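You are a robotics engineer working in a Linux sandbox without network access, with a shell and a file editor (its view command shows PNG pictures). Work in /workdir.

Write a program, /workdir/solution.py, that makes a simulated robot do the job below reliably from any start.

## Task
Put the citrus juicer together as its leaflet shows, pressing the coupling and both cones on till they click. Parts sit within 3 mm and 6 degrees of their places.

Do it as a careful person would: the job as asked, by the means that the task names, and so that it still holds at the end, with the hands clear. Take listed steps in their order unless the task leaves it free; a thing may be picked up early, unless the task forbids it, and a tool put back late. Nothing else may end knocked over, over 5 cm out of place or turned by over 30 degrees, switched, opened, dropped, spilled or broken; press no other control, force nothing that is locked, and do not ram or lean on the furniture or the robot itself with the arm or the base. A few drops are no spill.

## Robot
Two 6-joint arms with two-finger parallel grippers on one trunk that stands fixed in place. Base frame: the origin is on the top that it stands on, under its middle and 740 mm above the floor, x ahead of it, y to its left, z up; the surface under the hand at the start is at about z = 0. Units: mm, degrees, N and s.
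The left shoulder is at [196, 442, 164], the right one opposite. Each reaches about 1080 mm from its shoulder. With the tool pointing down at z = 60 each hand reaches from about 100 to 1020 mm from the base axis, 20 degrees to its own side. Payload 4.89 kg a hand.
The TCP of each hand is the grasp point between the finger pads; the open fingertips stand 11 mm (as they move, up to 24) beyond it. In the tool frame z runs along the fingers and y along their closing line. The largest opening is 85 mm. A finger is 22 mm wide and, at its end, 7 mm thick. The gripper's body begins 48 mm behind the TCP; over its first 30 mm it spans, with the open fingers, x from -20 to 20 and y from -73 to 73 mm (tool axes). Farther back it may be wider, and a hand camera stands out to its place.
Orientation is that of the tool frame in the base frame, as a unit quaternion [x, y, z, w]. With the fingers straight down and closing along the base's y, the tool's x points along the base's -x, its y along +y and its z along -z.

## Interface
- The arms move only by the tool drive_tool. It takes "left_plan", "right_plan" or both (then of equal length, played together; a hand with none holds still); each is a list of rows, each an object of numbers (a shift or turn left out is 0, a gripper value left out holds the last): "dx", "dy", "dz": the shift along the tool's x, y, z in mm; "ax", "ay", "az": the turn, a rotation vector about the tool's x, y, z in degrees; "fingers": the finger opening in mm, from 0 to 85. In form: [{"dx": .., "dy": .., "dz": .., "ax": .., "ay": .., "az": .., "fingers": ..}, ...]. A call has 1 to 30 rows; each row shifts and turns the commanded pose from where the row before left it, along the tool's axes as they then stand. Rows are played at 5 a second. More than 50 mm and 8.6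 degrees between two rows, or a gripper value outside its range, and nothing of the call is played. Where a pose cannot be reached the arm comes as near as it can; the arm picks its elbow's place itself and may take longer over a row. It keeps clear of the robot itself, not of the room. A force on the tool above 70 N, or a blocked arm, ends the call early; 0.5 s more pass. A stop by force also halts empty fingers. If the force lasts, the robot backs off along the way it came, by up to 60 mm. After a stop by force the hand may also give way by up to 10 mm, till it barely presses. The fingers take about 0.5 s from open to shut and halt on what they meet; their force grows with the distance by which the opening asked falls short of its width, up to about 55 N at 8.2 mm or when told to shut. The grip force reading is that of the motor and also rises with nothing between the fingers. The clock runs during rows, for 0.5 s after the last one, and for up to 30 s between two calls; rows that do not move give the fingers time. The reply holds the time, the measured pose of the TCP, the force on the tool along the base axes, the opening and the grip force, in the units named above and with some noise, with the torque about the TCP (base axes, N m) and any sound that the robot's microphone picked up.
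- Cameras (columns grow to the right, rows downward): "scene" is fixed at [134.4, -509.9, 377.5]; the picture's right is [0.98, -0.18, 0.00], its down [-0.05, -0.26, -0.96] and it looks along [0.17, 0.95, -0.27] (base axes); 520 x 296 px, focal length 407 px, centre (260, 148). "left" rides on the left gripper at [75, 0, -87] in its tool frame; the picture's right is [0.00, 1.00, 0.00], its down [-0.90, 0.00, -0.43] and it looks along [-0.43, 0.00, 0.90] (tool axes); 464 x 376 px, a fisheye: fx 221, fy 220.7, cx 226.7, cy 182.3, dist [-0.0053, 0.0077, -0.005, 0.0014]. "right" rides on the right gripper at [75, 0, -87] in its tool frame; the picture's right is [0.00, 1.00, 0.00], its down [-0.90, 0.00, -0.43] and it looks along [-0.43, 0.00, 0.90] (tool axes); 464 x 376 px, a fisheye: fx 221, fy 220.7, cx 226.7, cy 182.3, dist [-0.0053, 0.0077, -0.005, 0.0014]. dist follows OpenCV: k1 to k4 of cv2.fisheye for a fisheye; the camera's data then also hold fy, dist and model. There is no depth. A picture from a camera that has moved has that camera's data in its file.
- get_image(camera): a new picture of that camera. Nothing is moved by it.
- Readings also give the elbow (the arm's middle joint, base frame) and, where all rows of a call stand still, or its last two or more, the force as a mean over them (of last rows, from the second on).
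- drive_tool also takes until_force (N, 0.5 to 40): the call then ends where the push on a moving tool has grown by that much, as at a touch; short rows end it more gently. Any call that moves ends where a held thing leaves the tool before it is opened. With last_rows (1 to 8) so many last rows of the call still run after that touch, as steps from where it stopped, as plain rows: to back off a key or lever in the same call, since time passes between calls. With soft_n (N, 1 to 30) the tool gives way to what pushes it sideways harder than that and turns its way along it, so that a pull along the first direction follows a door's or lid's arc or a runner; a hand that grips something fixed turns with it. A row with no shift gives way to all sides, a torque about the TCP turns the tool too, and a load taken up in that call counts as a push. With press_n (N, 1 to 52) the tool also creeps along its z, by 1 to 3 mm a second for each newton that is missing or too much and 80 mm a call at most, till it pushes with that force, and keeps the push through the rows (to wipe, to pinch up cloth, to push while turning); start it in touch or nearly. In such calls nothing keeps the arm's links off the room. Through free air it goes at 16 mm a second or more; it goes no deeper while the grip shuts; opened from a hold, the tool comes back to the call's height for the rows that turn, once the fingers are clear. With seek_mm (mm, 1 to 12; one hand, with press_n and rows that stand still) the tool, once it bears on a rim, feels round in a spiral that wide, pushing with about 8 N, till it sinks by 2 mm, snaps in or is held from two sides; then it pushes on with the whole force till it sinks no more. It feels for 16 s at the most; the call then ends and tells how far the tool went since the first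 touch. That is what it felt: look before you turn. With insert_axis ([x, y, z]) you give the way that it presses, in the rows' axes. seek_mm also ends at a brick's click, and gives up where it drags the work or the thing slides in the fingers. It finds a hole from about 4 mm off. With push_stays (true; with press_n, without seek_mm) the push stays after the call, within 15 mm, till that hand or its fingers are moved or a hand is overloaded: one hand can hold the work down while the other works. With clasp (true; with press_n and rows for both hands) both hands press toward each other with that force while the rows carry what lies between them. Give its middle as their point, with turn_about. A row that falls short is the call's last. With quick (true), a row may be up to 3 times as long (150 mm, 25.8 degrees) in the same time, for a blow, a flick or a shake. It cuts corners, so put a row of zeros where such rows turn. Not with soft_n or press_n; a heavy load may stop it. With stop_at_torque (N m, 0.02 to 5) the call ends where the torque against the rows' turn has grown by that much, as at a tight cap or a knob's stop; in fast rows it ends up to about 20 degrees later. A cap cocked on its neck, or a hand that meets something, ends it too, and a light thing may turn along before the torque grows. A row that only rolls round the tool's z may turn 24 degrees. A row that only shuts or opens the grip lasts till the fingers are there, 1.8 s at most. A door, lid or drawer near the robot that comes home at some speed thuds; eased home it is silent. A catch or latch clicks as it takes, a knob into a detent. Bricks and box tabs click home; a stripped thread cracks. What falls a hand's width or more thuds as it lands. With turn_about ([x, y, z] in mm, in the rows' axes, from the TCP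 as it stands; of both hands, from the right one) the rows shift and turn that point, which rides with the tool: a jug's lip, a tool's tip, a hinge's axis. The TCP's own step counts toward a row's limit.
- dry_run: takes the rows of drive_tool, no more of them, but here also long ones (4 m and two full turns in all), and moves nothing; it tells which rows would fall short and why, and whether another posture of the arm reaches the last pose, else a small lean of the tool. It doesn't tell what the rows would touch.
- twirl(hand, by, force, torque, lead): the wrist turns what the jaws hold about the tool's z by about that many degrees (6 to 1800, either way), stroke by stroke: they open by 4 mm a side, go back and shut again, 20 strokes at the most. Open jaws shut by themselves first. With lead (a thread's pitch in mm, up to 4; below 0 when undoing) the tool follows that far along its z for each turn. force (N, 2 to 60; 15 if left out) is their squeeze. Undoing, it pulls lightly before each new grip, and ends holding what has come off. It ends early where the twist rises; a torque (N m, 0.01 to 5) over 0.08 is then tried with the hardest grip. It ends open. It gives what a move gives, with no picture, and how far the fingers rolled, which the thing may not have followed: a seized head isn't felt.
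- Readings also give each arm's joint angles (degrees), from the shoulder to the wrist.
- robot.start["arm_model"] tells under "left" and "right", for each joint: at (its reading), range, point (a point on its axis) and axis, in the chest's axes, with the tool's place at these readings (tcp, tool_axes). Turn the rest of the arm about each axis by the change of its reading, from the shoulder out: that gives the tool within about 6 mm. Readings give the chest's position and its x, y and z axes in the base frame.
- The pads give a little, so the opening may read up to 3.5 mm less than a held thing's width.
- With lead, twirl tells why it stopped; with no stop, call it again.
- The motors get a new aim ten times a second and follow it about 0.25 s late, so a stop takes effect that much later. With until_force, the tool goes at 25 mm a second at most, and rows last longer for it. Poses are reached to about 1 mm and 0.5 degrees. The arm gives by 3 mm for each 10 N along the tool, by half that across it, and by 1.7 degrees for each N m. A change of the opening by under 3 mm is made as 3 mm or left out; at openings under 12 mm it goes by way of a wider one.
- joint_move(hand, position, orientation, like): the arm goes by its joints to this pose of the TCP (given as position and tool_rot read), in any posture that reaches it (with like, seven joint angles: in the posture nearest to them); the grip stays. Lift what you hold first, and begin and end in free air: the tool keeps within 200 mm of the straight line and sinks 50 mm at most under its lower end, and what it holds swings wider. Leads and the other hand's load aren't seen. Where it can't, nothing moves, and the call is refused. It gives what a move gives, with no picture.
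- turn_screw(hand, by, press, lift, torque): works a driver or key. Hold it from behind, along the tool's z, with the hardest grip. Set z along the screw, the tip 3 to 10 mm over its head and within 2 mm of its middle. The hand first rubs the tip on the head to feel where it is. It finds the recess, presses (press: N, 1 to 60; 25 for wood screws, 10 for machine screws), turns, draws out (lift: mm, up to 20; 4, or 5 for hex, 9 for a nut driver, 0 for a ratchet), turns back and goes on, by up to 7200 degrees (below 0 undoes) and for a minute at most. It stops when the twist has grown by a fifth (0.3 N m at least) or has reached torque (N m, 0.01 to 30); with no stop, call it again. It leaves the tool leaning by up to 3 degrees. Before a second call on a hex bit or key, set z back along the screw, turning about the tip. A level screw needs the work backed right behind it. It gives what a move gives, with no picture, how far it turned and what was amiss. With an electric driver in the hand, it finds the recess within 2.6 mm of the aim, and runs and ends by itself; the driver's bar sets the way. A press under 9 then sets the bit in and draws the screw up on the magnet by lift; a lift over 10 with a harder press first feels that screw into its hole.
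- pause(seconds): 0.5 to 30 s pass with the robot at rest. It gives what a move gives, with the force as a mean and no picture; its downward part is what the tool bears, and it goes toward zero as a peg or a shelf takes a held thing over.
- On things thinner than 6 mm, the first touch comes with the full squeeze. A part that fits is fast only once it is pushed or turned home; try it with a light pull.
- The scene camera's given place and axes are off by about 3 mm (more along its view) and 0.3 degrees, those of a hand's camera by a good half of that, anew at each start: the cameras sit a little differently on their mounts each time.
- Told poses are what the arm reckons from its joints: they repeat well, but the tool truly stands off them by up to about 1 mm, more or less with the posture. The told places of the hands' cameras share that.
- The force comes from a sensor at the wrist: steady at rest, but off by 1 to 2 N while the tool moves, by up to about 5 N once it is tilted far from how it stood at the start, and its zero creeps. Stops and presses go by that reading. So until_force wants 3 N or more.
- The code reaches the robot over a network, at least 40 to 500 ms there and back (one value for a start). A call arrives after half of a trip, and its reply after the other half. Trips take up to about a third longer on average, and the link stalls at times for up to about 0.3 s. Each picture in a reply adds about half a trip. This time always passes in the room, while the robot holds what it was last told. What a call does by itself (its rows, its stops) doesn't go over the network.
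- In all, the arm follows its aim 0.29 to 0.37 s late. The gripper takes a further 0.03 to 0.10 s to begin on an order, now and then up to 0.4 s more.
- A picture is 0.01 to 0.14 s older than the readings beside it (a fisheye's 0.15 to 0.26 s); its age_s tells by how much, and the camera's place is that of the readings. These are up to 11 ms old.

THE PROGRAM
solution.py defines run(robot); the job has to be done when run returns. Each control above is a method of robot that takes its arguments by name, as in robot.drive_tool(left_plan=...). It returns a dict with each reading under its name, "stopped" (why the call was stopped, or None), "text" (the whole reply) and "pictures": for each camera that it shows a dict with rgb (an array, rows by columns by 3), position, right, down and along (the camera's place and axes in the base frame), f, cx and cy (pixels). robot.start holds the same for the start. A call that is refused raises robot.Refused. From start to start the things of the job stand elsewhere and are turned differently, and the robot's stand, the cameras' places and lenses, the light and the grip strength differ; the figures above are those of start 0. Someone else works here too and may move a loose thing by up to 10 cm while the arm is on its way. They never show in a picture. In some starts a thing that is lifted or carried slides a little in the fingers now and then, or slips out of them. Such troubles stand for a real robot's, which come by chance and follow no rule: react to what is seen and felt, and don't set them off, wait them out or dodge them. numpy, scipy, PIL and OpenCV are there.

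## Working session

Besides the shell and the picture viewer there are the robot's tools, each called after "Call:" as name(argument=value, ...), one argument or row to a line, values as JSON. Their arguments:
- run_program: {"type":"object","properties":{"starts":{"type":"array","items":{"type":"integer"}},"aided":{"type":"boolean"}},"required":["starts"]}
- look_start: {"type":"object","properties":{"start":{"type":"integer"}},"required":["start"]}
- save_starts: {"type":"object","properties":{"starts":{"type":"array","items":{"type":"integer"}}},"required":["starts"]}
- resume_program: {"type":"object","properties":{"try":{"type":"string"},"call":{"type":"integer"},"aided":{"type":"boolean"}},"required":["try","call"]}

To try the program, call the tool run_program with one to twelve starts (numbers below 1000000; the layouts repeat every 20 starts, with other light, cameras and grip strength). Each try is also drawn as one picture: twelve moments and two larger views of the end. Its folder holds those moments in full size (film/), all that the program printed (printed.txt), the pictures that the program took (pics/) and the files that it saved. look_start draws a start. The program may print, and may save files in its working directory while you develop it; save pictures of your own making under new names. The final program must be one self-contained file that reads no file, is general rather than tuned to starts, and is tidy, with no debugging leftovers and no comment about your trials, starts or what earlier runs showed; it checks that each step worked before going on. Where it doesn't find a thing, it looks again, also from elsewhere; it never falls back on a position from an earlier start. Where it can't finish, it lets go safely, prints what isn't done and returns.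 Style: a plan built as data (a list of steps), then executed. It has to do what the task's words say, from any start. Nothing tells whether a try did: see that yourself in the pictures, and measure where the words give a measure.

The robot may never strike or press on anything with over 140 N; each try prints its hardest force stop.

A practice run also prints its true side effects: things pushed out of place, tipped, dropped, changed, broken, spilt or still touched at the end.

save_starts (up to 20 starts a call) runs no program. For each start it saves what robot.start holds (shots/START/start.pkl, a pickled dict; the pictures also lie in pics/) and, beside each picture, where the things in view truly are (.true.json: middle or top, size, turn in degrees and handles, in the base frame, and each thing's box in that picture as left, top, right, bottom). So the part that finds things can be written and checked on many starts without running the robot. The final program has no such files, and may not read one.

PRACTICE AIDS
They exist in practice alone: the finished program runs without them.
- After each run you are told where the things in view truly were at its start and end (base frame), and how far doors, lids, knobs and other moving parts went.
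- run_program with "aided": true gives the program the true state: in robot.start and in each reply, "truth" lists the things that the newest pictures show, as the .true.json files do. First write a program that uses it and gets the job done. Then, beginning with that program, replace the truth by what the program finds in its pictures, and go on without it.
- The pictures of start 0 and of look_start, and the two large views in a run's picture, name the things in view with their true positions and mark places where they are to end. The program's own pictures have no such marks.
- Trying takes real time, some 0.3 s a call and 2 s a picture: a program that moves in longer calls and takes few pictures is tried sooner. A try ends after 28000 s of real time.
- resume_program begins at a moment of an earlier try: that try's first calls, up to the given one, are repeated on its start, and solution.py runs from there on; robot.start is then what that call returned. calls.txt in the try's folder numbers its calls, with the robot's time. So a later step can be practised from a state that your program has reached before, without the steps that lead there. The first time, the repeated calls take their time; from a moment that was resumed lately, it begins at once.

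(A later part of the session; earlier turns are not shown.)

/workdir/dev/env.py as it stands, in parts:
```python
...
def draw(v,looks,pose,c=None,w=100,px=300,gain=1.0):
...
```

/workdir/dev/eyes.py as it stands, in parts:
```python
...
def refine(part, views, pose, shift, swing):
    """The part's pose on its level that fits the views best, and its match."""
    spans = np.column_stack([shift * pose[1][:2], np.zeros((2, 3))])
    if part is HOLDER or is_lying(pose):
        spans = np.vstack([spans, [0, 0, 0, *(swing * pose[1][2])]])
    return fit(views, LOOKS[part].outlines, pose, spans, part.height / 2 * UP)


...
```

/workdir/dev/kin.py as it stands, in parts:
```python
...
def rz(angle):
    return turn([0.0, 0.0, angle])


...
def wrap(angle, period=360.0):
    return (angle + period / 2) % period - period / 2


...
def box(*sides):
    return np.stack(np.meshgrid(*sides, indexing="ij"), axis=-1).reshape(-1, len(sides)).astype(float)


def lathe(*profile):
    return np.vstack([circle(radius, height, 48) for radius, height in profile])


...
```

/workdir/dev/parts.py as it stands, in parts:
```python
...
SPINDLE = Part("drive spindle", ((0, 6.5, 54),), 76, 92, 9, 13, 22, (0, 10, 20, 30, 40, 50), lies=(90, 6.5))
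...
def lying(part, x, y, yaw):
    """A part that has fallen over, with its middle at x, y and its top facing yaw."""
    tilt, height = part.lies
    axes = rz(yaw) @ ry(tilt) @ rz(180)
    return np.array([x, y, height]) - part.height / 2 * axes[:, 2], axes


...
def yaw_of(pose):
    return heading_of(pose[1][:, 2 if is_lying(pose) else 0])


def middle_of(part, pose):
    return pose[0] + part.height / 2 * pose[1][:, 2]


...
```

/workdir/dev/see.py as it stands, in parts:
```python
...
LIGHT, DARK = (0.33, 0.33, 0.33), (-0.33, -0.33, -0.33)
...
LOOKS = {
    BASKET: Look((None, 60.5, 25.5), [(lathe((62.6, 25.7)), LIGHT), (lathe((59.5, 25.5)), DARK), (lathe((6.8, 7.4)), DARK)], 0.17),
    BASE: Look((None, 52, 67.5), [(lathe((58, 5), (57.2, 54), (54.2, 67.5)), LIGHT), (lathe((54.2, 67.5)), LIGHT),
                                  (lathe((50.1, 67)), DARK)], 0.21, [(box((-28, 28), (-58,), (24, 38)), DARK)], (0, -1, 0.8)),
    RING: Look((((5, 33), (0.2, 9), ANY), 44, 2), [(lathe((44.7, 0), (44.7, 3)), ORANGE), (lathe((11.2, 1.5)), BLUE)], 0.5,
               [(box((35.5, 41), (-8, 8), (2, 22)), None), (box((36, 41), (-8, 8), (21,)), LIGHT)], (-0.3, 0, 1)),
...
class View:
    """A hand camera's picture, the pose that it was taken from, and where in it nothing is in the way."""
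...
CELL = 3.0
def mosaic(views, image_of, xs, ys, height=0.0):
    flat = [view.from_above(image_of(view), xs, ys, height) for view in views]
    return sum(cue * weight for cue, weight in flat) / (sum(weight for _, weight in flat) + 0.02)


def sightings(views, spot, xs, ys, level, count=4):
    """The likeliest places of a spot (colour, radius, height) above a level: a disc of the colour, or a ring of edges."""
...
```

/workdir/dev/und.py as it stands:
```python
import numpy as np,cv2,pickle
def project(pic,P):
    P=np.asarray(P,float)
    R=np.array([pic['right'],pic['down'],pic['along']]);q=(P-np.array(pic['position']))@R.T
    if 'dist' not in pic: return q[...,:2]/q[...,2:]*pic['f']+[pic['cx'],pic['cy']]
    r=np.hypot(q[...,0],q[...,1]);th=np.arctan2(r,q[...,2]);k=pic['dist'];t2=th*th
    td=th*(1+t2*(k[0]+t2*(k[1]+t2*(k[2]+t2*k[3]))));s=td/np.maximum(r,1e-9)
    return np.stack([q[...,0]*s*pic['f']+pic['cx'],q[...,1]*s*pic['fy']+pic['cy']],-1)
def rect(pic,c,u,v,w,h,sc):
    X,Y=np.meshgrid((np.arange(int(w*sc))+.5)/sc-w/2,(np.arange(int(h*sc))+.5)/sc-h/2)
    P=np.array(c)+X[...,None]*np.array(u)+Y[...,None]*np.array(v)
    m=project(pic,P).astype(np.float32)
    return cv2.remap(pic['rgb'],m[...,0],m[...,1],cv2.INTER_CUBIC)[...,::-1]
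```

```bash
cd /workdir && cat dev/aid.py dev/truth.py dev/env.py dev/exp_topple.py dev/lg.py dev/exp.py; ls; ls runs 2>/dev/null | tail; cat /tmp/h6.py /tmp/h7.py
```

```text
# ---------------- development logging (not part of the final program)
import pickle,sys,traceback,time as _time
class Dev(Job):
    def __init__(s,robot):
        super().__init__(robot); s.T={}; s.shots=[]; s.seen=set(); s.truth(robot.start); s.depth=0; s.stack=[]
    def say(s,*a): print('%4.0f'%s.state['time_s'],' '*s.depth,*a)
    def truth(s,r):
        s.seen={t['name'] for t in r.get('truth') or []}
        for t in r.get('truth') or []: s.T[t['name']]=t
    def listen(s,r):
        if r.get('heard'): s.say('heard',r['heard'])
        if r.get('stopped') and 'as much as was asked' not in r['stopped']: s.say('STOPPED',r['stopped'][:170])
        if r.get('pictures'): s.truth(r)
        return super().listen(r)
    def look(s,h):
        v=super().look(h)
        s.shots.append(dict(tag=' '.join(s.stack),hand=h,pic=s.latest[h][0],mount=s.mounts[h],shown=np.packbits(v.shown),truth=dict(s.T),seen=s.seen,fitted=[p.name for p in s.fitted],
            where={p.name:q for p,q in s.where.items()},held=s.held and (s.held[1].name,s.held[2].tools),state={k:v for k,v in s.state.items() if k not in('pictures','truth','text')}))
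        s.say('look',len(s.shots)-1,h[0],v.camera[0].round())
        return v
    def err(s,part):
        q=s.where.get(part)
        if q is None: return ''
        m=middle_of(part,q); out='at %s yaw %.0f%s'%(m.round(1),yaw_of(q),' lying' if is_lying(q) else '')
        if TN[part] in s.seen:
            t=truepose(s.T,part); d=m-middle_of(part,t); a=wrap(yaw_of(q)-yaw_of(t))
            out+=' ERR %s yaw %.0f tilt %s'%(d.round(1),a,s.T[TN[part]]['tilt'])
        return out
    def follow(s,h,poses,fingers=None,**o):
        r=super().follow(h,poses,fingers,**o)
        if s.stack and s.stack[-1].split(':')[0] in('push','tap_about','wiggle','sink'): s.say('.',s.pose(h)[0].round(1),s.force(h),s.gap(h))
        return r
    def grip(s,h,g):
        super().grip(h,g); s.say('grip',h[0],g,'->',s.gap(h),s.pose(h)[0].round(1),s.force(h))
    def route(s,h,*a):
        r=super().route(h,*a)
        if r is None: s.say('NOROUTE',h,np.round(a[0]),np.round(a[1]),s.margins(h,[a[0],a[1]],*a[2:]).round().tolist(),'other',s.joints(s.other(h)))
        return r
    def in_reach(s,*a):
        r=super().in_reach(*a)
        if not r: s.say('OUT OF REACH')
        return r
    def choose(s,part):
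        c=super().choose(part); t=compose(s.where[part],c.grasp.tools)
        s.say('choose',c.hand,'seat' if c.to_seat else 'stage %s'%c.goal[0].round(),'lean %.0f'%math.degrees(math.acos(min(1,-t[1][2,2]))),'w',c.grasp.width); return c
def _wrap(name,after=None):
    f=getattr(Job,name)
    def g(s,*a,**k):
        part=next((x for x in a if isinstance(x,Part)),None) or (s.held and name in('insert','put_back','set_down') and s.held.part) or None
        if not after: s.say(name,part.name if part else '')
        s.stack.append(name+(':'+part.name.split()[-2 if part in (LIME,LEMON) else -1] if part else '')); s.depth+=1
        try: r=f(s,*a,**k)
        finally: s.stack.pop(); s.depth-=1
        if after: s.say(name,part.name if part else '',after(s,part,r,a))
        return r
    setattr(Dev,name,g)
for n in 'fit gather pick insert press_home put_back set_down retrieve search check_seat push wiggle tap_about'.split(): _wrap(n)
_scores=[]
_fit=fit
def fit(*a,**k):
    r=_fit(*a,**k); _scores.append(round(float(r[1]),2)); return r
_wrap('track',lambda s,p,r,a:f'{r} {_scores[-1]} '+s.err(p))
_wrap('find',lambda s,p,r,a:f'{r} '+s.err(p))
_wrap('orient',lambda s,p,r,a:s.err(p))
_wrap('read_coupling',lambda s,p,r,a:f'{_scores[-3:]} {COUPLING in s.oriented} '+s.err(COUPLING))
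_wrap('calibrate',lambda s,p,r,a:f'{_scores[-1]} {s.mounts[a[0]].round(1)}')
_wrap('slide',lambda s,p,r,a:'%.1f'%r)
_wrap('sink',lambda s,p,r,a:'short %.1f'%r)
_wrap('inspect',lambda s,p,r,a:'' if r else 'NO VANTAGE')
_wrap('survey',lambda s,p,r,a:f'wall {s.room.wall} leaflet {s.room.leaflet}')
_wrap('make_room',lambda s,p,r,a:'' if r else 'NO ROOM')
_say=Dev.say
Dev.say=lambda s,*a:None if a[0] in('make_room','inspect') and not a[-1] else _say(s,*a)
def devrun(robot,body):
    out=sys.stdout; sys.stdout=open('log.txt','w',buffering=1); np.set_printoptions(suppress=True,linewidth=200)
    job=Dev(robot); t0=_time.process_time()
    try: body(job); print('DONE')
    except Trouble as e: print('TROUBLE',e)
    except Exception: print(traceback.format_exc())
    finally:
        print('cpu %.0f'%(_time.process_time()-t0)); pickle.dump(job.shots,open('shots.pkl','wb')); sys.stdout=out
def whole(job):
    try:
        for _,step,*a in PLAN: getattr(job,step.__name__)(*a)
    finally: job.stand_clear()

TN={BASE:'juicer motor base',HOLDER:'spindle holder',**{p:p.name for p in (COUPLING,SPINDLE,PITCHER,BASKET,RING,LIME,LEMON,COVER)}}
LOOSE=(COUPLING,SPINDLE,PITCHER,BASKET,RING,LIME,LEMON,COVER)
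def truepose(T,part):
    t=T[TN[part]]; c=np.array(t['centre'],float)
    if part in (COUPLING,SPINDLE) and 45<t['tilt']<135: return lying(part,c[0],c[1],t['yaw'])
    if part is PITCHER: c-=9.4*rz(t['yaw'])[:,0]
    z=c[2]-part.height/2
    if abs(z)<1.1: z=0
    return standing(c[0],c[1],t['yaw'],z)
import sys,pickle,glob,json,time
sys.path.insert(0,'/workdir/dev')
from sheet import *
for f in ('kin','motion','parts','plan','see','eyes','job'): exec(open(f'/workdir/dev/{f}.py').read())
def shots(run,start='*'): return pickle.load(open(glob.glob(f'/workdir/runs/{run:03d}_start{start}/shots.pkl')[0],'rb'))
def bgr(im): return np.ascontiguousarray(np.clip(im,0,255).astype(np.uint8)[...,::-1])
def survey(s):
    f=[g for g in glob.glob(f'/workdir/runs/*_start{s}/shots.pkl') if 9<=int(g.split('/')[3][:3])<=11][0]
    return pickle.load(open(f,'rb'))
_start=pickle.load(open('/workdir/shots/0/start.pkl','rb'))
class _R: start=_start
_B=Body(_R)
MOUNT=np.array([75.,0,-87])
np.set_printoptions(suppress=True,linewidth=170)
def mkview(sh,err=np.zeros(3),fingers=True):
    h=sh['hand']; _B.state=sh['state']
    v=View(sh['pic'],_B.pose(h),MOUNT+err)
    if fingers:
        for b in finger_bodies(_B.gap(h)): v.hide(placed(v.tool,b))
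        balls=joined(_B.shape(h)[:5]+_B.shape(_B.other(h))+[(MAST[None,:,:3],MAST[:,3])])
        v.hide_balls(balls[0][0],balls[1])
    return v
def draw(v,looks,pose,c=None,w=100,px=300,gain=1.0):
    c=pose[0] if c is None else c
    d=unit(c-v.camera[0]); u=unit(v.camera[1][:,0]-d*(v.camera[1][:,0]@d)); t=np.cross(d,u); D=np.linalg.norm(c-v.camera[0])
    g=(np.indices((px,px))[::-1]+.5)*w/px-w/2
    pix=v.project(c+g[0][...,None]*u+g[1][...,None]*t)
    im=bgr(v.sample(v.rgb,pix)*gain); im[v.sample(v.shown,pix)==0,0]=200
    for body,tint in looks:
        P=placed(pose,outline((v.camera[0]-pose[0])@pose[1],body))-v.camera[0]
        for p in np.stack([P@u,P@t],-1)/(P@d)[:,None]*D*px/w+px/2-.5: cv2.circle(im,tuple(np.round(p*16).astype(int)),10,(255,0,255),-1,cv2.LINE_AA,4)
    return im
exec(open('/workdir/dev/truth.py').read())
def allshots(*runs):
    for run in runs:
        for f in sorted(glob.glob(f'/workdir/runs/{run:03d}_start*/shots.pkl')):
            yield int(f.split('/')[3][9:]),pickle.load(open(f,'rb'))
def stretch(im,lo=1,hi=60):
    a,b=np.percentile(im,[lo,hi]); return np.clip((im-a)/(b-a+1e-6)*255,0,255).astype(np.uint8)
PARTS={p.name:p for p in TN}
def calib(S):
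    out={}
    for h in HANDS:
        V=[mkview(x,fingers=False) for x in S if x['tag']=='survey' and x['hand']==h][:1]
        p,sc=fit(V,PADS,V[0].tool,np.c_[np.diag([6,6,7]),np.zeros((3,3))]); out[h]=-compose(inverse(V[0].tool),p)[0]
    return out
def dataset(*runs):
    for run in runs:
        try: C=pickle.load(open(f'/tmp/calib{run}.pkl','rb'))
        except Exception: C={}
        for s,S in allshots(run):
            if s not in C: C[s]=calib(S); pickle.dump(C,open(f'/tmp/calib{run}.pkl','wb'))
            for x in S: x['err']=C[s][x['hand']]; x['start']=s; x['run']=run
            yield s,S
def V(x): return mkview(x,x['err'])
def slides(pose,r): return np.c_[r*pose[1][:2],np.zeros((2,3))]

def NV(x):
    h=x['hand']; _B.state=x['state']; v=View(x['pic'],_B.pose(h),x['mount']); v.shown=np.unpackbits(x['shown'])[:v.shown.size].reshape(v.shown.shape); return v
is_upright=lambda p:p[1][2,2]>0.9

def topple(job,part,tilt):
    job.orient(part); pose=job.where[part]; G=grasps_of(part,pose)[0]
    body=np.vstack([body_of(part,standing(0,0)),circle(6.5,20)])
    lean=np.degrees(np.arccos(np.minimum(1,-G.tools[1][:,2,2])))
    for hand in HANDS[::1 if pose[0][1]>100 else -1]:
        w=job.worth(hand,part,pose,G)
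        for i in [i for i in np.argsort(-w) if w[i]>-np.inf and lean[i]>lean.max()-1][:6]:
            g=G.only(i); y=g.tools[1][:,1]
            for spot in job.spots(part,np.array([330,job.room.wall-450,0]))[:24:3]:
                for yaw in job.random.permutation(12)*30:
                    for sign in (1,-1):
                        R=rz(yaw)@turn(sign*tilt*y); m=R@(part.height/2*UP)
                        rest=(np.array([spot[0]-m[0],spot[1]-m[1],-(body@R.T)[:,2].min()]),R)
                        if job.worth(hand,part,rest,g.only(None))[0]>-np.inf:
                            job.choose=lambda p:Carry(hand,g,rest,False)
                            try: job.pick(part)
                            finally: del job.choose
                            tool=compose(rest,g.tools); job.reach(hand,raised(tool,110),then=[tool]); job.line(hand,raised(tool,25),25); job.feel(hand,raised(tool,-4),2)
                            job.grip(hand,g.width+14); job.loads[hand],job.held=(),None
                            job.line(hand,raised(job.aims[hand],25,60),12); job.shift(hand,60,25)
                            job.note(part,standing(*spot)); job.say('TOPPLED',part.name,spot,'top toward %.0f'%heading_of(R[:,2])); return spot
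    job.say('CANNOT TOPPLE',part.name)
def body(job):
    job.survey()
    for part,tilt in ((SPINDLE,90),(LIME,100),(LEMON,100),(RING,100)):
        try:
            spot=topple(job,part,tilt)
            if spot is None: continue
            job.stack.append('fallen:'+part.name)
            job.inspect(np.append(spot,0)+circle(80,0),UP,(250,340))
            t=job.T[TN[part]]; c=np.array(t['centre']); job.say(t); job.note(part,standing(*c[:2]))
            a=job.random.uniform(0,360)
            for k in range(3): job.inspect(c+circle(30,0),UP+0.45*rz(a+120*k)[:,0],(140,200))
            job.stack.pop()
        except Trouble as e:
            job.say('Trying',e)
            if job.held:
                job.grip(job.held.hand,60); job.loads[job.held.hand],job.held=(),None
def run(robot): devrun(robot,body)
import sys,re,glob
run=int(sys.argv[1]); t0=float(sys.argv[3]) if len(sys.argv)>3 else 0; t1=float(sys.argv[4]) if len(sys.argv)>4 else 1e9
opts=sys.argv[5:]; dots='.' in opts; full=dots or 'f' in opts
for s in sys.argv[2].split(','):
    print('=====',s); last=None; t=0; out=[]
    for l in open(glob.glob(f'/workdir/runs/{run:03d}_start{s}/log.txt')[0]):
        l=l.rstrip(); m=re.match(r' *(\d+) +(.*)',l); body=m.group(2) if m else l
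        if m: t=int(m.group(1))
        if not t0<=t<=t1: continue
        if body.startswith(('look ','orient ','calibrate')) or (body.startswith('. [') and not dots): continue
        if body.startswith('find') and t<45 and 'True' in body: continue
        if body==last: continue
        last=body
        for a,b in (('drive ',''),('juice ',''),('pulp control ',''),('pulp ',''),('motor ',''),('spindle holder','holder'),('dust ',''),(' cone',''),('np.float64',''),(' tilt 0',''),('True','T'),('False','F'),('; the commanded pose is now the measured one','')): body=body.replace(a,b)
        body=re.sub(r'\[ ','[',re.sub(r' +',' ',body)).strip()
        if full: print(t,body[:170]); continue
        w=body.split()
        if w[0] in('pick','insert','push','check_seat','survey','grip','make_room'): continue
        if w[0]=='track' and ' T ' in body:
            e=re.search(r'ERR \[(.*?)\]',body); sc=float(re.search(r' T (\S+)',body).group(1))
            if not e or np_ok(e) if False else (not e or max(abs(float(x)) for x in e.group(1).split())<2.2): continue
        if w[0]=='read_coupling' and ' T ' in body: continue
        if w[0]=='choose':
            body=' '.join([w[1][0]]+w[2:-2]).replace('seat lean ','L').replace('lean ','L')
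            if out and out[-1]==body: continue
        if w[0]=='NOROUTE': 
            if out and out[-1]=='NOROUTE': continue
            body='NOROUTE'
        if w[0]=='sink': body='s'+w[2]
        if w[0]=='fit': body='\n%d %s:'%(t,w[1].upper())
        if w[0] in('Trying','STOPPED','TROUBLE'): body='\n   %d %s'%(t,body)
        out.append(body[:150])
    if not full: print(' | '.join(out))
def run(robot): devrun(robot,whole)
dev
mk.sh
old
pics
runs
shots
solution.py
start0
tab.py
v
026_start12
026_start13
026_start14
026_start7
026_start8
026_start9
027_start15
027_start16
027_start17
027_start18
exec(open('/workdir/dev/env.py').read())
import re
D=[]
for s,S in allshots(27):
    log=open(f'/workdir/runs/027_start{s}/log.txt').read()
    for P in (SPINDLE,LIME,LEMON,RING):
        X=[x for x in S if x['tag'].startswith('fallen:'+P.name)]
        if X:
            t=X[-1]['truth'][P.name]; yaw=t['yaw']-90 if P is SPINDLE else t['yaw'] if P is RING else None
            D.append((s,P,[NV(x) for x in X],t,yaw,float(re.search(P.name+r'.*top toward (\S+)',log).group(1))))
if __name__=='__main__':
  for s,P,Vs,t,yaw,y0 in D:
    if P is SPINDLE: continue
    c=np.array(t['centre'])
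    for name,views in (('far',Vs[:1]),('near',Vs[1:])):
        up=refine(P,views,standing(c[0],c[1]),8,35)
        L=sorted([refine(P,views,lying(P,c[0]+2,c[1]-2,a),8,35) for a in range(0,360,60)],key=lambda e:-e[1])
        p,sc=L[0]; other=max([b for a,b in L if abs(wrap(yaw_of(a)-yaw_of(p)))>40])
        print(s,P.name,name,'upright %.2f lying %.2f rival %.2f'%(up[1],sc,other),'err',(middle_of(P,p)-c).round(1),'yaw %.0f'%yaw_of(p),yaw,y0,[round(float(match([v],LOOKS[P].outlines,p)[0]),2) for v in views])
exec(open('/tmp/h6.py').read().split("if __name__")[0])
P=SPINDLE
def variants():
    for tint in (LIGHT,None):
        for r0,r1,r2 in ((5.2,6.2,3.5),(4.8,5.8,3.1),(5.5,6.5,3.8)):
            yield f'3b {tint and "L"} {r0}',[(lathe((r0,0),(r0,16)),tint),(lathe((r1,16),(r1,40)),tint),(lathe((r2,40),(r2,54)),tint)]
            yield f'2b {tint and "L"} {r0}',[(lathe((r0,0),(r1,16),(r1,40)),tint),(lathe((r2,40),(r2,54)),tint)]
            yield f'1b {tint and "L"} {r0}',[(lathe((r0,0),(r1,16),(r1,36),(r2-.5,53)),tint)]
for name,o in variants():
    LOOKS[P]=LOOKS[P]._replace(outlines=o); row=[]; single=[]
    for s,Q,Vs,t,yaw,y0 in D:
        if Q is not P: continue
        c=np.array(t['centre'])
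        a,b=[refine(P,Vs[1:],lying(P,c[0]+2,c[1]-2,yaw+10+k),8,35) for k in (0,180)]
        d=(middle_of(P,a[0])-c)@rz(yaw)
        row.append('%.2f/%.2f %s %.0f'%(a[1],b[1],d[:2].round(1),wrap(yaw_of(a[0])-yaw)))
        single+=[refine(P,[v],lying(P,c[0],c[1],yaw),5,10)[1] for v in Vs]
    print(name,' | '.join(row),'single min %.2f mean %.2f'%(min(single),np.mean(single)))
```

```bash
cd /workdir && cat dev/sheet.py && cat > /tmp/h8.py <<'E'
exec(open('/tmp/h6.py').read().split("if __name__")[0])
ims=[]
for s,P,Vs,t,yaw,y0 in D:
    if P is SPINDLE:
        print(s,t['centre'],yaw,len(Vs))
        c=np.array(t['centre'])
        row=[draw(v,[],lying(P,c[0],c[1],yaw),c,w=160 if i==0 else 90,px=260) for i,v in enumerate(Vs)]
        while len(row)<4: row.append(row[0]*0)
        ims.append(np.hstack(row))
cv2.imwrite('v/a.png',np.vstack(ims))
E
python3 /tmp/h8.py
```

```text
import sys,pickle,cv2,numpy as np,glob
sys.path.insert(0,'/workdir/dev')
from und import *
def load(run,n): return pickle.load(open(f'{run}/{n}.pkl','rb'))
def persp(pic,c,w,px=500):
    c=np.array(c,float);d=c-pic['position'];d/=np.linalg.norm(d)
    if abs(d[2])>0.99: u=np.array([0,-1.,0]);u-=d*(u@d)
    else: u=np.cross(d,[0,0,1.])
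    u/=np.linalg.norm(u);v=np.cross(d,u)
    im=np.ascontiguousarray(rect(pic,c,u,v,w,w,px/w+1e-6))
    return im
def grid(ims,n):
    ims=list(ims)
    while len(ims)%n: ims.append(np.zeros_like(ims[0]))
    return np.vstack([np.hstack(ims[i:i+n]) for i in range(0,len(ims),n)])
def lab(im,t):
    cv2.putText(im,t,(4,16),0,0.5,(0,255,255),1);return im
15 [292.0, 58.0, 7.0] -195.0 4
16 [289.0, 452.0, 7.0] 75.0 4
17 [316.0, 269.0, 7.0] -103.0 4
18 [291.0, 89.0, 7.0] -105.0 4
```

View /workdir/v/a.png

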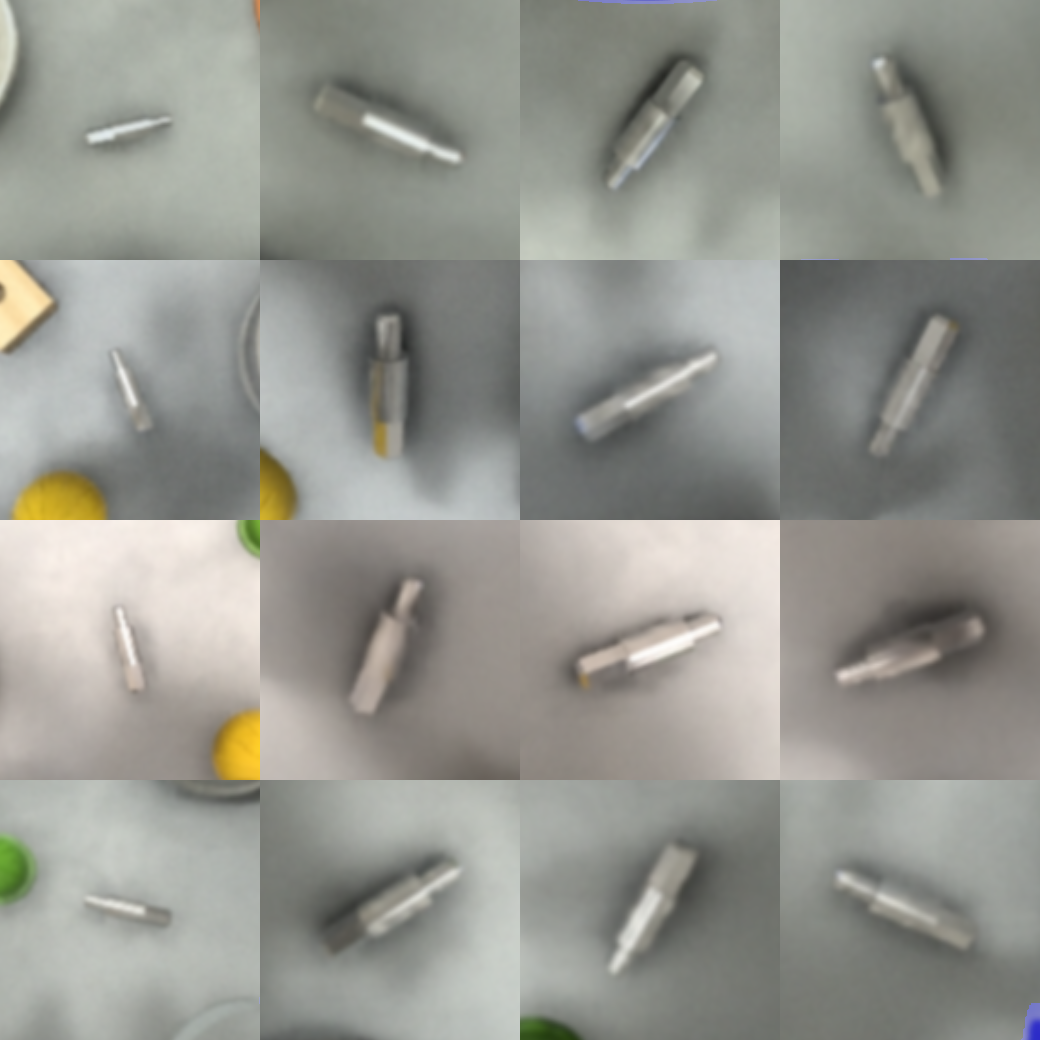

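```bash
cd /workdir && cat > /tmp/h9.py <<'E'
exec(open('/tmp/h6.py').read().split("if __name__")[0])
P=SPINDLE
xs,ys=np.arange(40,625,CELL),np.arange(-400,900,CELL)
for spot in ((None,2,6.5),(None,0,6.5),(None,1,9)):
  for s,Q,Vs,t,yaw,y0 in D:
    if Q is not P: continue
    c=np.array(t['centre'])
    for views in (Vs[:1],Vs[1:]):
        S=sightings(views,spot,xs,ys,0,40)
        k=[i for i,(x,y,v) in enumerate(S) if math.dist((x,y),c[:2])<28]
        print(spot,s,len(views),k,[(round(S[i][0]-c[0]),round(S[i][1]-c[1]),round(float(S[i][2]),2)) for i in k],'top',[round(float(v[2]),2) for v in S[:6]])
def variants():
    for r0,r1,r2 in ((5.0,5.4,2.8),(4.6,5.2,2.6),(5.2,5.8,3.2)):
        yield f'2b {r0}',[(lathe((r0,0),(r1,18),(r1,40)),LIGHT),(lathe((r2,40),(r2,54)),LIGHT)]
        yield f'2b+ {r0}',[(lathe((r0,0),(r1,18),(r1,40)),LIGHT),(lathe((r2,18),(r2,54)),LIGHT)]
        yield f'1b {r0}',[(lathe((r0,0),(r1,18),(r1,30),(r2,42),(r2,54)),LIGHT)]
for name,o in variants():
    LOOKS[P]=LOOKS[P]._replace(outlines=o); row=[]; single=[]
    for s,Q,Vs,t,yaw,y0 in D:
        if Q is not P: continue
        c=np.array(t['centre'])
        a,b=[refine(P,Vs[1:],lying(P,c[0]+2,c[1]-2,yaw+10+k),8,35) for k in (0,180)]
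        d=(middle_of(P,a[0])-c)@rz(yaw)
        row.append('%.2f/%.2f %s %.0f'%(a[1],b[1],d[:2].round(1),wrap(yaw_of(a[0])-yaw)))
        single+=[refine(P,[v],lying(P,c[0],c[1],yaw),5,10)[1] for v in Vs]
    print(name,' | '.join(row),'single min %.2f mean %.2f'%(min(single),np.mean(single)))
E
python3 /tmp/h9.py
```

```text
(None, 2, 6.5) 15 1 [13] [(18, -5, 0.91)] top [1.17, 1.09, 1.08, 1.06, 1.06, 1.06]
(None, 2, 6.5) 15 3 [18] [(-9, 1, 0.68)] top [1.1, 0.93, 0.88, 0.86, 0.86, 0.85]
(None, 2, 6.5) 16 1 [15] [(-3, -21, 0.92)] top [1.18, 1.1, 1.09, 1.08, 1.07, 1.01]
(None, 2, 6.5) 16 3 [3, 10] [(-3, -18, 0.82), (0, 6, 0.72)] top [0.95, 0.84, 0.84, 0.82, 0.78, 0.75]
(None, 2, 6.5) 17 1 [1] [(6, 18, 1.16)] top [1.26, 1.16, 1.16, 1.1, 1.09, 1.08]
(None, 2, 6.5) 17 3 [22, 23] [(6, 21, 0.64), (0, -6, 0.63)] top [1.0, 0.97, 0.96, 0.89, 0.89, 0.86]
(None, 2, 6.5) 18 1 [38, 39] [(19, 9, 0.6), (-5, 21, 0.6)] top [1.23, 1.2, 1.17, 1.16, 1.11, 1.1]
(None, 2, 6.5) 18 3 [23] [(1, -3, 0.62)] top [1.05, 0.97, 0.93, 0.91, 0.9, 0.88]
(None, 0, 6.5) 15 1 [5] [(-3, -2, 1.29)] top [1.39, 1.38, 1.34, 1.33, 1.32, 1.29]
(None, 0, 6.5) 15 3 [0] [(-18, 4, 1.21)] top [1.21, 1.2, 1.18, 1.13, 1.13, 1.1]
(None, 0, 6.5) 16 1 [0] [(-3, -21, 1.37)] top [1.37, 1.32, 1.31, 1.28, 1.19, 1.18]
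(None, 0, 6.5) 16 3 [7, 13] [(-6, -24, 1.05), (-3, 6, 0.93)] top [1.15, 1.12, 1.12, 1.09, 1.08, 1.07]
(None, 0, 6.5) 17 1 [7] [(-3, -6, 1.19)] top [1.47, 1.34, 1.29, 1.26, 1.25, 1.21]
(None, 0, 6.5) 17 3 [2, 4] [(-3, -15, 1.12), (6, 21, 1.07)] top [1.24, 1.21, 1.12, 1.09, 1.07, 1.07]
(None, 0, 6.5) 18 1 [8] [(-5, -18, 1.18)] top [1.41, 1.38, 1.37, 1.31, 1.27, 1.25]
(None, 0, 6.5) 18 3 [0] [(-5, -15, 1.27)] top [1.27, 1.22, 1.13, 1.11, 1.07, 1.06]
(None, 1, 9) 15 1 [5] [(-3, -2, 1.29)] top [1.36, 1.33, 1.3, 1.3, 1.29, 1.29]
(None, 1, 9) 15 3 [0] [(-21, 4, 1.22)] top [1.22, 1.17, 1.16, 1.13, 1.1, 1.07]
(None, 1, 9) 16 1 [0] [(-6, -24, 1.34)] top [1.34, 1.32, 1.31, 1.21, 1.19, 1.18]
(None, 1, 9) 16 3 [1, 8] [(0, 3, 1.16), (-6, -24, 1.04)] top [1.2, 1.16, 1.13, 1.13, 1.11, 1.11]
(None, 1, 9) 17 1 [9] [(-3, -6, 1.18)] top [1.4, 1.29, 1.28, 1.27, 1.24, 1.24]
(None, 1, 9) 17 3 [4, 6] [(-3, -15, 1.13), (9, 21, 1.07)] top [1.33, 1.17, 1.14, 1.14, 1.13, 1.1]
(None, 1, 9) 18 1 [8] [(-5, -12, 1.17)] top [1.51, 1.46, 1.35, 1.3, 1.27, 1.22]
(None, 1, 9) 18 3 [0] [(-5, -18, 1.25)] top [1.25, 1.23, 1.22, 1.15, 1.14, 1.05]
2b 5.0 0.42/0.30 [ 0.4 -0.3] 1 | 0.39/0.32 [-0.2 -0.3] -0 | 0.50/0.31 [1.1 1.1] 0 | 0.45/0.32 [2.  0.2] 0 single min 0.17 mean 0.40
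2b+ 5.0 0.43/0.32 [ 0.4 -0.2] 2 | 0.40/0.35 [-0.4 -0.5] 0 | 0.44/0.31 [1.  1.1] 0 | 0.44/0.31 [-0.4  0. ] 0 single min 0.26 mean 0.42
1b 5.0 0.43/0.33 [ 0.2 -0.2] 1 | 0.41/0.36 [-0.4 -0.2] 0 | 0.51/0.36 [1.1 0.9] 0 | 0.48/0.35 [3.3 0.4] 1 single min 0.15 mean 0.42
2b 4.6 0.43/0.30 [ 0.4 -0.1] 2 | 0.40/0.34 [-0.1 -0.4] 0 | 0.50/0.33 [0.9 1. ] 0 | 0.45/0.33 [2.  0.2] -0 single min 0.18 mean 0.41
2b+ 4.6 0.44/0.32 [ 0.4 -0.1] 1 | 0.41/0.37 [-0.1 -0.6] 0 | 0.44/0.32 [1.3 1.2] -0 | 0.43/0.32 [ 2.2 -0.1] -0 single min 0.26 mean 0.43
1b 4.6 0.44/0.34 [ 0.3 -0.1] 2 | 0.43/0.39 [-0.2 -0.3] 1 | 0.53/0.38 [0.9 1. ] -0 | 0.47/0.37 [3.1 0.4] 1 single min 0.17 mean 0.43
2b 5.2 0.40/0.29 [ 0.4 -0.2] 1 | 0.37/0.30 [-0.4 -0. ] -0 | 0.46/0.29 [0.9 1. ] 1 | 0.43/0.31 [1.7 0.2] 1 single min 0.14 mean 0.37
2b+ 5.2 0.40/0.31 [ 0.4 -0.2] 1 | 0.38/0.32 [-0.4 -0.2] -0 | 0.43/0.29 [1.  1.1] 1 | 0.43/0.31 [-0.4 -0. ] 1 single min 0.23 mean 0.39
1b 5.2 0.40/0.32 [ 0.3 -0.3] 1 | 0.38/0.32 [-0.7 -0.1] 0 | 0.46/0.34 [0.8 0.8] -0 | 0.45/0.35 [3.3 0.4] 1 single min 0.17 mean 0.38
```

```bash
cd /workdir && cat > /tmp/h10.py <<'E'
exec(open('/tmp/h6.py').read().split("if __name__")[0])
P=SPINDLE
xs,ys=np.arange(40,625,CELL),np.arange(-400,900,CELL)
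def glints(views,xs,ys,count):
    light=mosaic(views,lambda v:np.log(v.rgb.mean(axis=-1)+5),xs,ys,7)
    cells=CELL*box(range(-12,13),range(-12,13),[0]).reshape(25,25,3)
    score=np.zeros_like(light)
    for yaw in range(0,180,12):
        along,across,_=np.moveaxis(cells@rz(yaw),-1,0)
        bars=[(np.abs(along)<27)*np.clip(1-np.abs(across-side)/3.5,0,1) for side in (0,-8,8)]
        rod,*flanks=(cv2.filter2D(light,-1,bar/bar.sum()) for bar in bars)
        score=np.maximum(score,rod-np.maximum(*flanks))
    peaks = np.argwhere(score >= cv2.dilate(score, np.ones((15, 15))))
    peaks = sorted(peaks, key=lambda peak: -score[tuple(peak)])[:count]
    return [(xs[i], ys[j], score[i, j]) for i, j in peaks]
for s,Q,Vs,t,yaw,y0 in D:
    if Q is not P: continue
    c=np.array(t['centre'])
    for views in (Vs[:1],Vs[1:],Vs[1:2],Vs[2:3],Vs[3:]):
        S=glints(views,xs,ys,40)
        k=[i for i,(x,y,v) in enumerate(S) if math.dist((x,y),c[:2])<28]
        print(s,len(views),k,[(round(S[i][0]-c[0]),round(S[i][1]-c[1]),round(float(S[i][2]),2)) for i in k],'top',[round(float(v[2]),2) for v in S[:8]])
print()
def lk(self,colour):
    level=np.log(self.rgb.mean(axis=-1)+5); return np.tanh(np.abs(cv2.GaussianBlur(level,(0,0),0.7)-cv2.GaussianBlur(level,(0,0),colour[0]))/colour[1])
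View.likeness=lk
for spot in (((2.5,0.05),20,7),((4,0.1),20,7)):
  for s,Q,Vs,t,yaw,y0 in D:
    if Q is not P: continue
    c=np.array(t['centre'])
    for views in (Vs[:1],Vs[1:]):
        S=sightings(views,spot,xs,ys,0,40)
        k=[i for i,(x,y,v) in enumerate(S) if math.dist((x,y),c[:2])<28]
        print(spot,s,len(views),k,[(round(S[i][0]-c[0]),round(S[i][1]-c[1]),round(float(S[i][2]),2)) for i in k],'top',[round(float(v[2]),2) for v in S[:6]])
E
python3 /tmp/h10.py
```

```text
15 1 [14] [(3, -2, 0.26)] top [0.71, 0.69, 0.68, 0.67, 0.59, 0.59, 0.55, 0.52]
15 3 [13] [(-6, 1, 0.24)] top [0.44, 0.4, 0.39, 0.31, 0.3, 0.29, 0.29, 0.29]
15 1 [5] [(-3, 1, 0.33)] top [0.51, 0.49, 0.47, 0.42, 0.36, 0.33, 0.31, 0.29]
15 1 [2] [(18, 13, 0.34)] top [0.53, 0.4, 0.34, 0.31, 0.29, 0.29, 0.29, 0.28]
15 1 [] [] top [0.62, 0.54, 0.52, 0.5, 0.45, 0.44, 0.42, 0.4]
16 1 [] [] top [0.7, 0.59, 0.56, 0.55, 0.44, 0.42, 0.41, 0.39]
16 3 [9] [(0, 0, 0.31)] top [0.49, 0.39, 0.39, 0.37, 0.36, 0.36, 0.36, 0.34]
16 1 [] [] top [1.13, 0.49, 0.35, 0.34, 0.32, 0.29, 0.28, 0.27]
16 1 [7] [(0, -3, 0.38)] top [0.84, 0.76, 0.62, 0.53, 0.53, 0.42, 0.4, 0.38]
16 1 [8] [(0, 0, 0.34)] top [0.56, 0.53, 0.5, 0.49, 0.45, 0.39, 0.38, 0.37]
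17 1 [33] [(0, 0, 0.15)] top [0.85, 0.68, 0.52, 0.5, 0.48, 0.43, 0.42, 0.32]
17 3 [12] [(0, -3, 0.29)] top [0.62, 0.47, 0.46, 0.46, 0.45, 0.43, 0.37, 0.36]
17 1 [4] [(3, 6, 0.36)] top [0.47, 0.47, 0.45, 0.36, 0.36, 0.36, 0.35, 0.33]
17 1 [7] [(0, 0, 0.31)] top [0.66, 0.5, 0.49, 0.48, 0.44, 0.37, 0.32, 0.31]
17 1 [16] [(3, 0, 0.24)] top [0.52, 0.51, 0.49, 0.47, 0.46, 0.46, 0.45, 0.41]
18 1 [] [] top [0.8, 0.76, 0.69, 0.64, 0.56, 0.52, 0.39, 0.36]
18 3 [9] [(-2, -6, 0.27)] top [0.92, 0.68, 0.55, 0.38, 0.35, 0.32, 0.32, 0.29]
18 1 [11] [(-5, -12, 0.21)] top [0.45, 0.34, 0.32, 0.31, 0.3, 0.28, 0.26, 0.26]
18 1 [4] [(-2, -3, 0.42)] top [0.8, 0.78, 0.77, 0.42, 0.42, 0.4, 0.39, 0.38]
18 1 [14] [(1, 0, 0.24)] top [0.92, 0.77, 0.58, 0.55, 0.41, 0.38, 0.36, 0.35]

((2.5, 0.05), 20, 7) 15 1 [1] [(6, 1, 0.4)] top [0.59, 0.4, 0.39, 0.39, 0.36, 0.35]
((2.5, 0.05), 20, 7) 15 3 [2] [(0, 1, 0.36)] top [0.4, 0.4, 0.36, 0.35, 0.33, 0.33]
((2.5, 0.05), 20, 7) 16 1 [12] [(3, 9, 0.27)] top [0.39, 0.39, 0.37, 0.37, 0.35, 0.34]
((2.5, 0.05), 20, 7) 16 3 [5] [(0, 0, 0.3)] top [0.5, 0.36, 0.36, 0.35, 0.34, 0.3]
((2.5, 0.05), 20, 7) 17 1 [6] [(0, 3, 0.32)] top [0.59, 0.39, 0.38, 0.34, 0.34, 0.33]
((2.5, 0.05), 20, 7) 17 3 [2] [(0, 0, 0.37)] top [0.57, 0.39, 0.37, 0.36, 0.35, 0.34]
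((2.5, 0.05), 20, 7) 18 1 [7] [(1, 0, 0.32)] top [0.61, 0.46, 0.38, 0.36, 0.32, 0.32]
((2.5, 0.05), 20, 7) 18 3 [5] [(1, 0, 0.35)] top [0.49, 0.46, 0.44, 0.38, 0.36, 0.35]
((4, 0.1), 20, 7) 15 1 [1] [(6, 1, 0.41)] top [0.53, 0.41, 0.39, 0.38, 0.35, 0.33]
((4, 0.1), 20, 7) 15 3 [0] [(0, 1, 0.36)] top [0.36, 0.36, 0.36, 0.35, 0.33, 0.33]
((4, 0.1), 20, 7) 16 1 [10] [(-3, -6, 0.27)] top [0.41, 0.39, 0.35, 0.34, 0.34, 0.31]
((4, 0.1), 20, 7) 16 3 [4] [(0, 0, 0.32)] top [0.5, 0.42, 0.34, 0.33, 0.32, 0.31]
((4, 0.1), 20, 7) 17 1 [4] [(0, 3, 0.32)] top [0.46, 0.38, 0.36, 0.35, 0.32, 0.32]
((4, 0.1), 20, 7) 17 3 [1] [(0, 3, 0.38)] top [0.57, 0.38, 0.36, 0.33, 0.32, 0.26]
((4, 0.1), 20, 7) 18 1 [7] [(1, 0, 0.29)] top [0.49, 0.48, 0.34, 0.33, 0.32, 0.31]
((4, 0.1), 20, 7) 18 3 [3] [(1, -3, 0.37)] top [0.46, 0.41, 0.4, 0.37, 0.36, 0.35]
```

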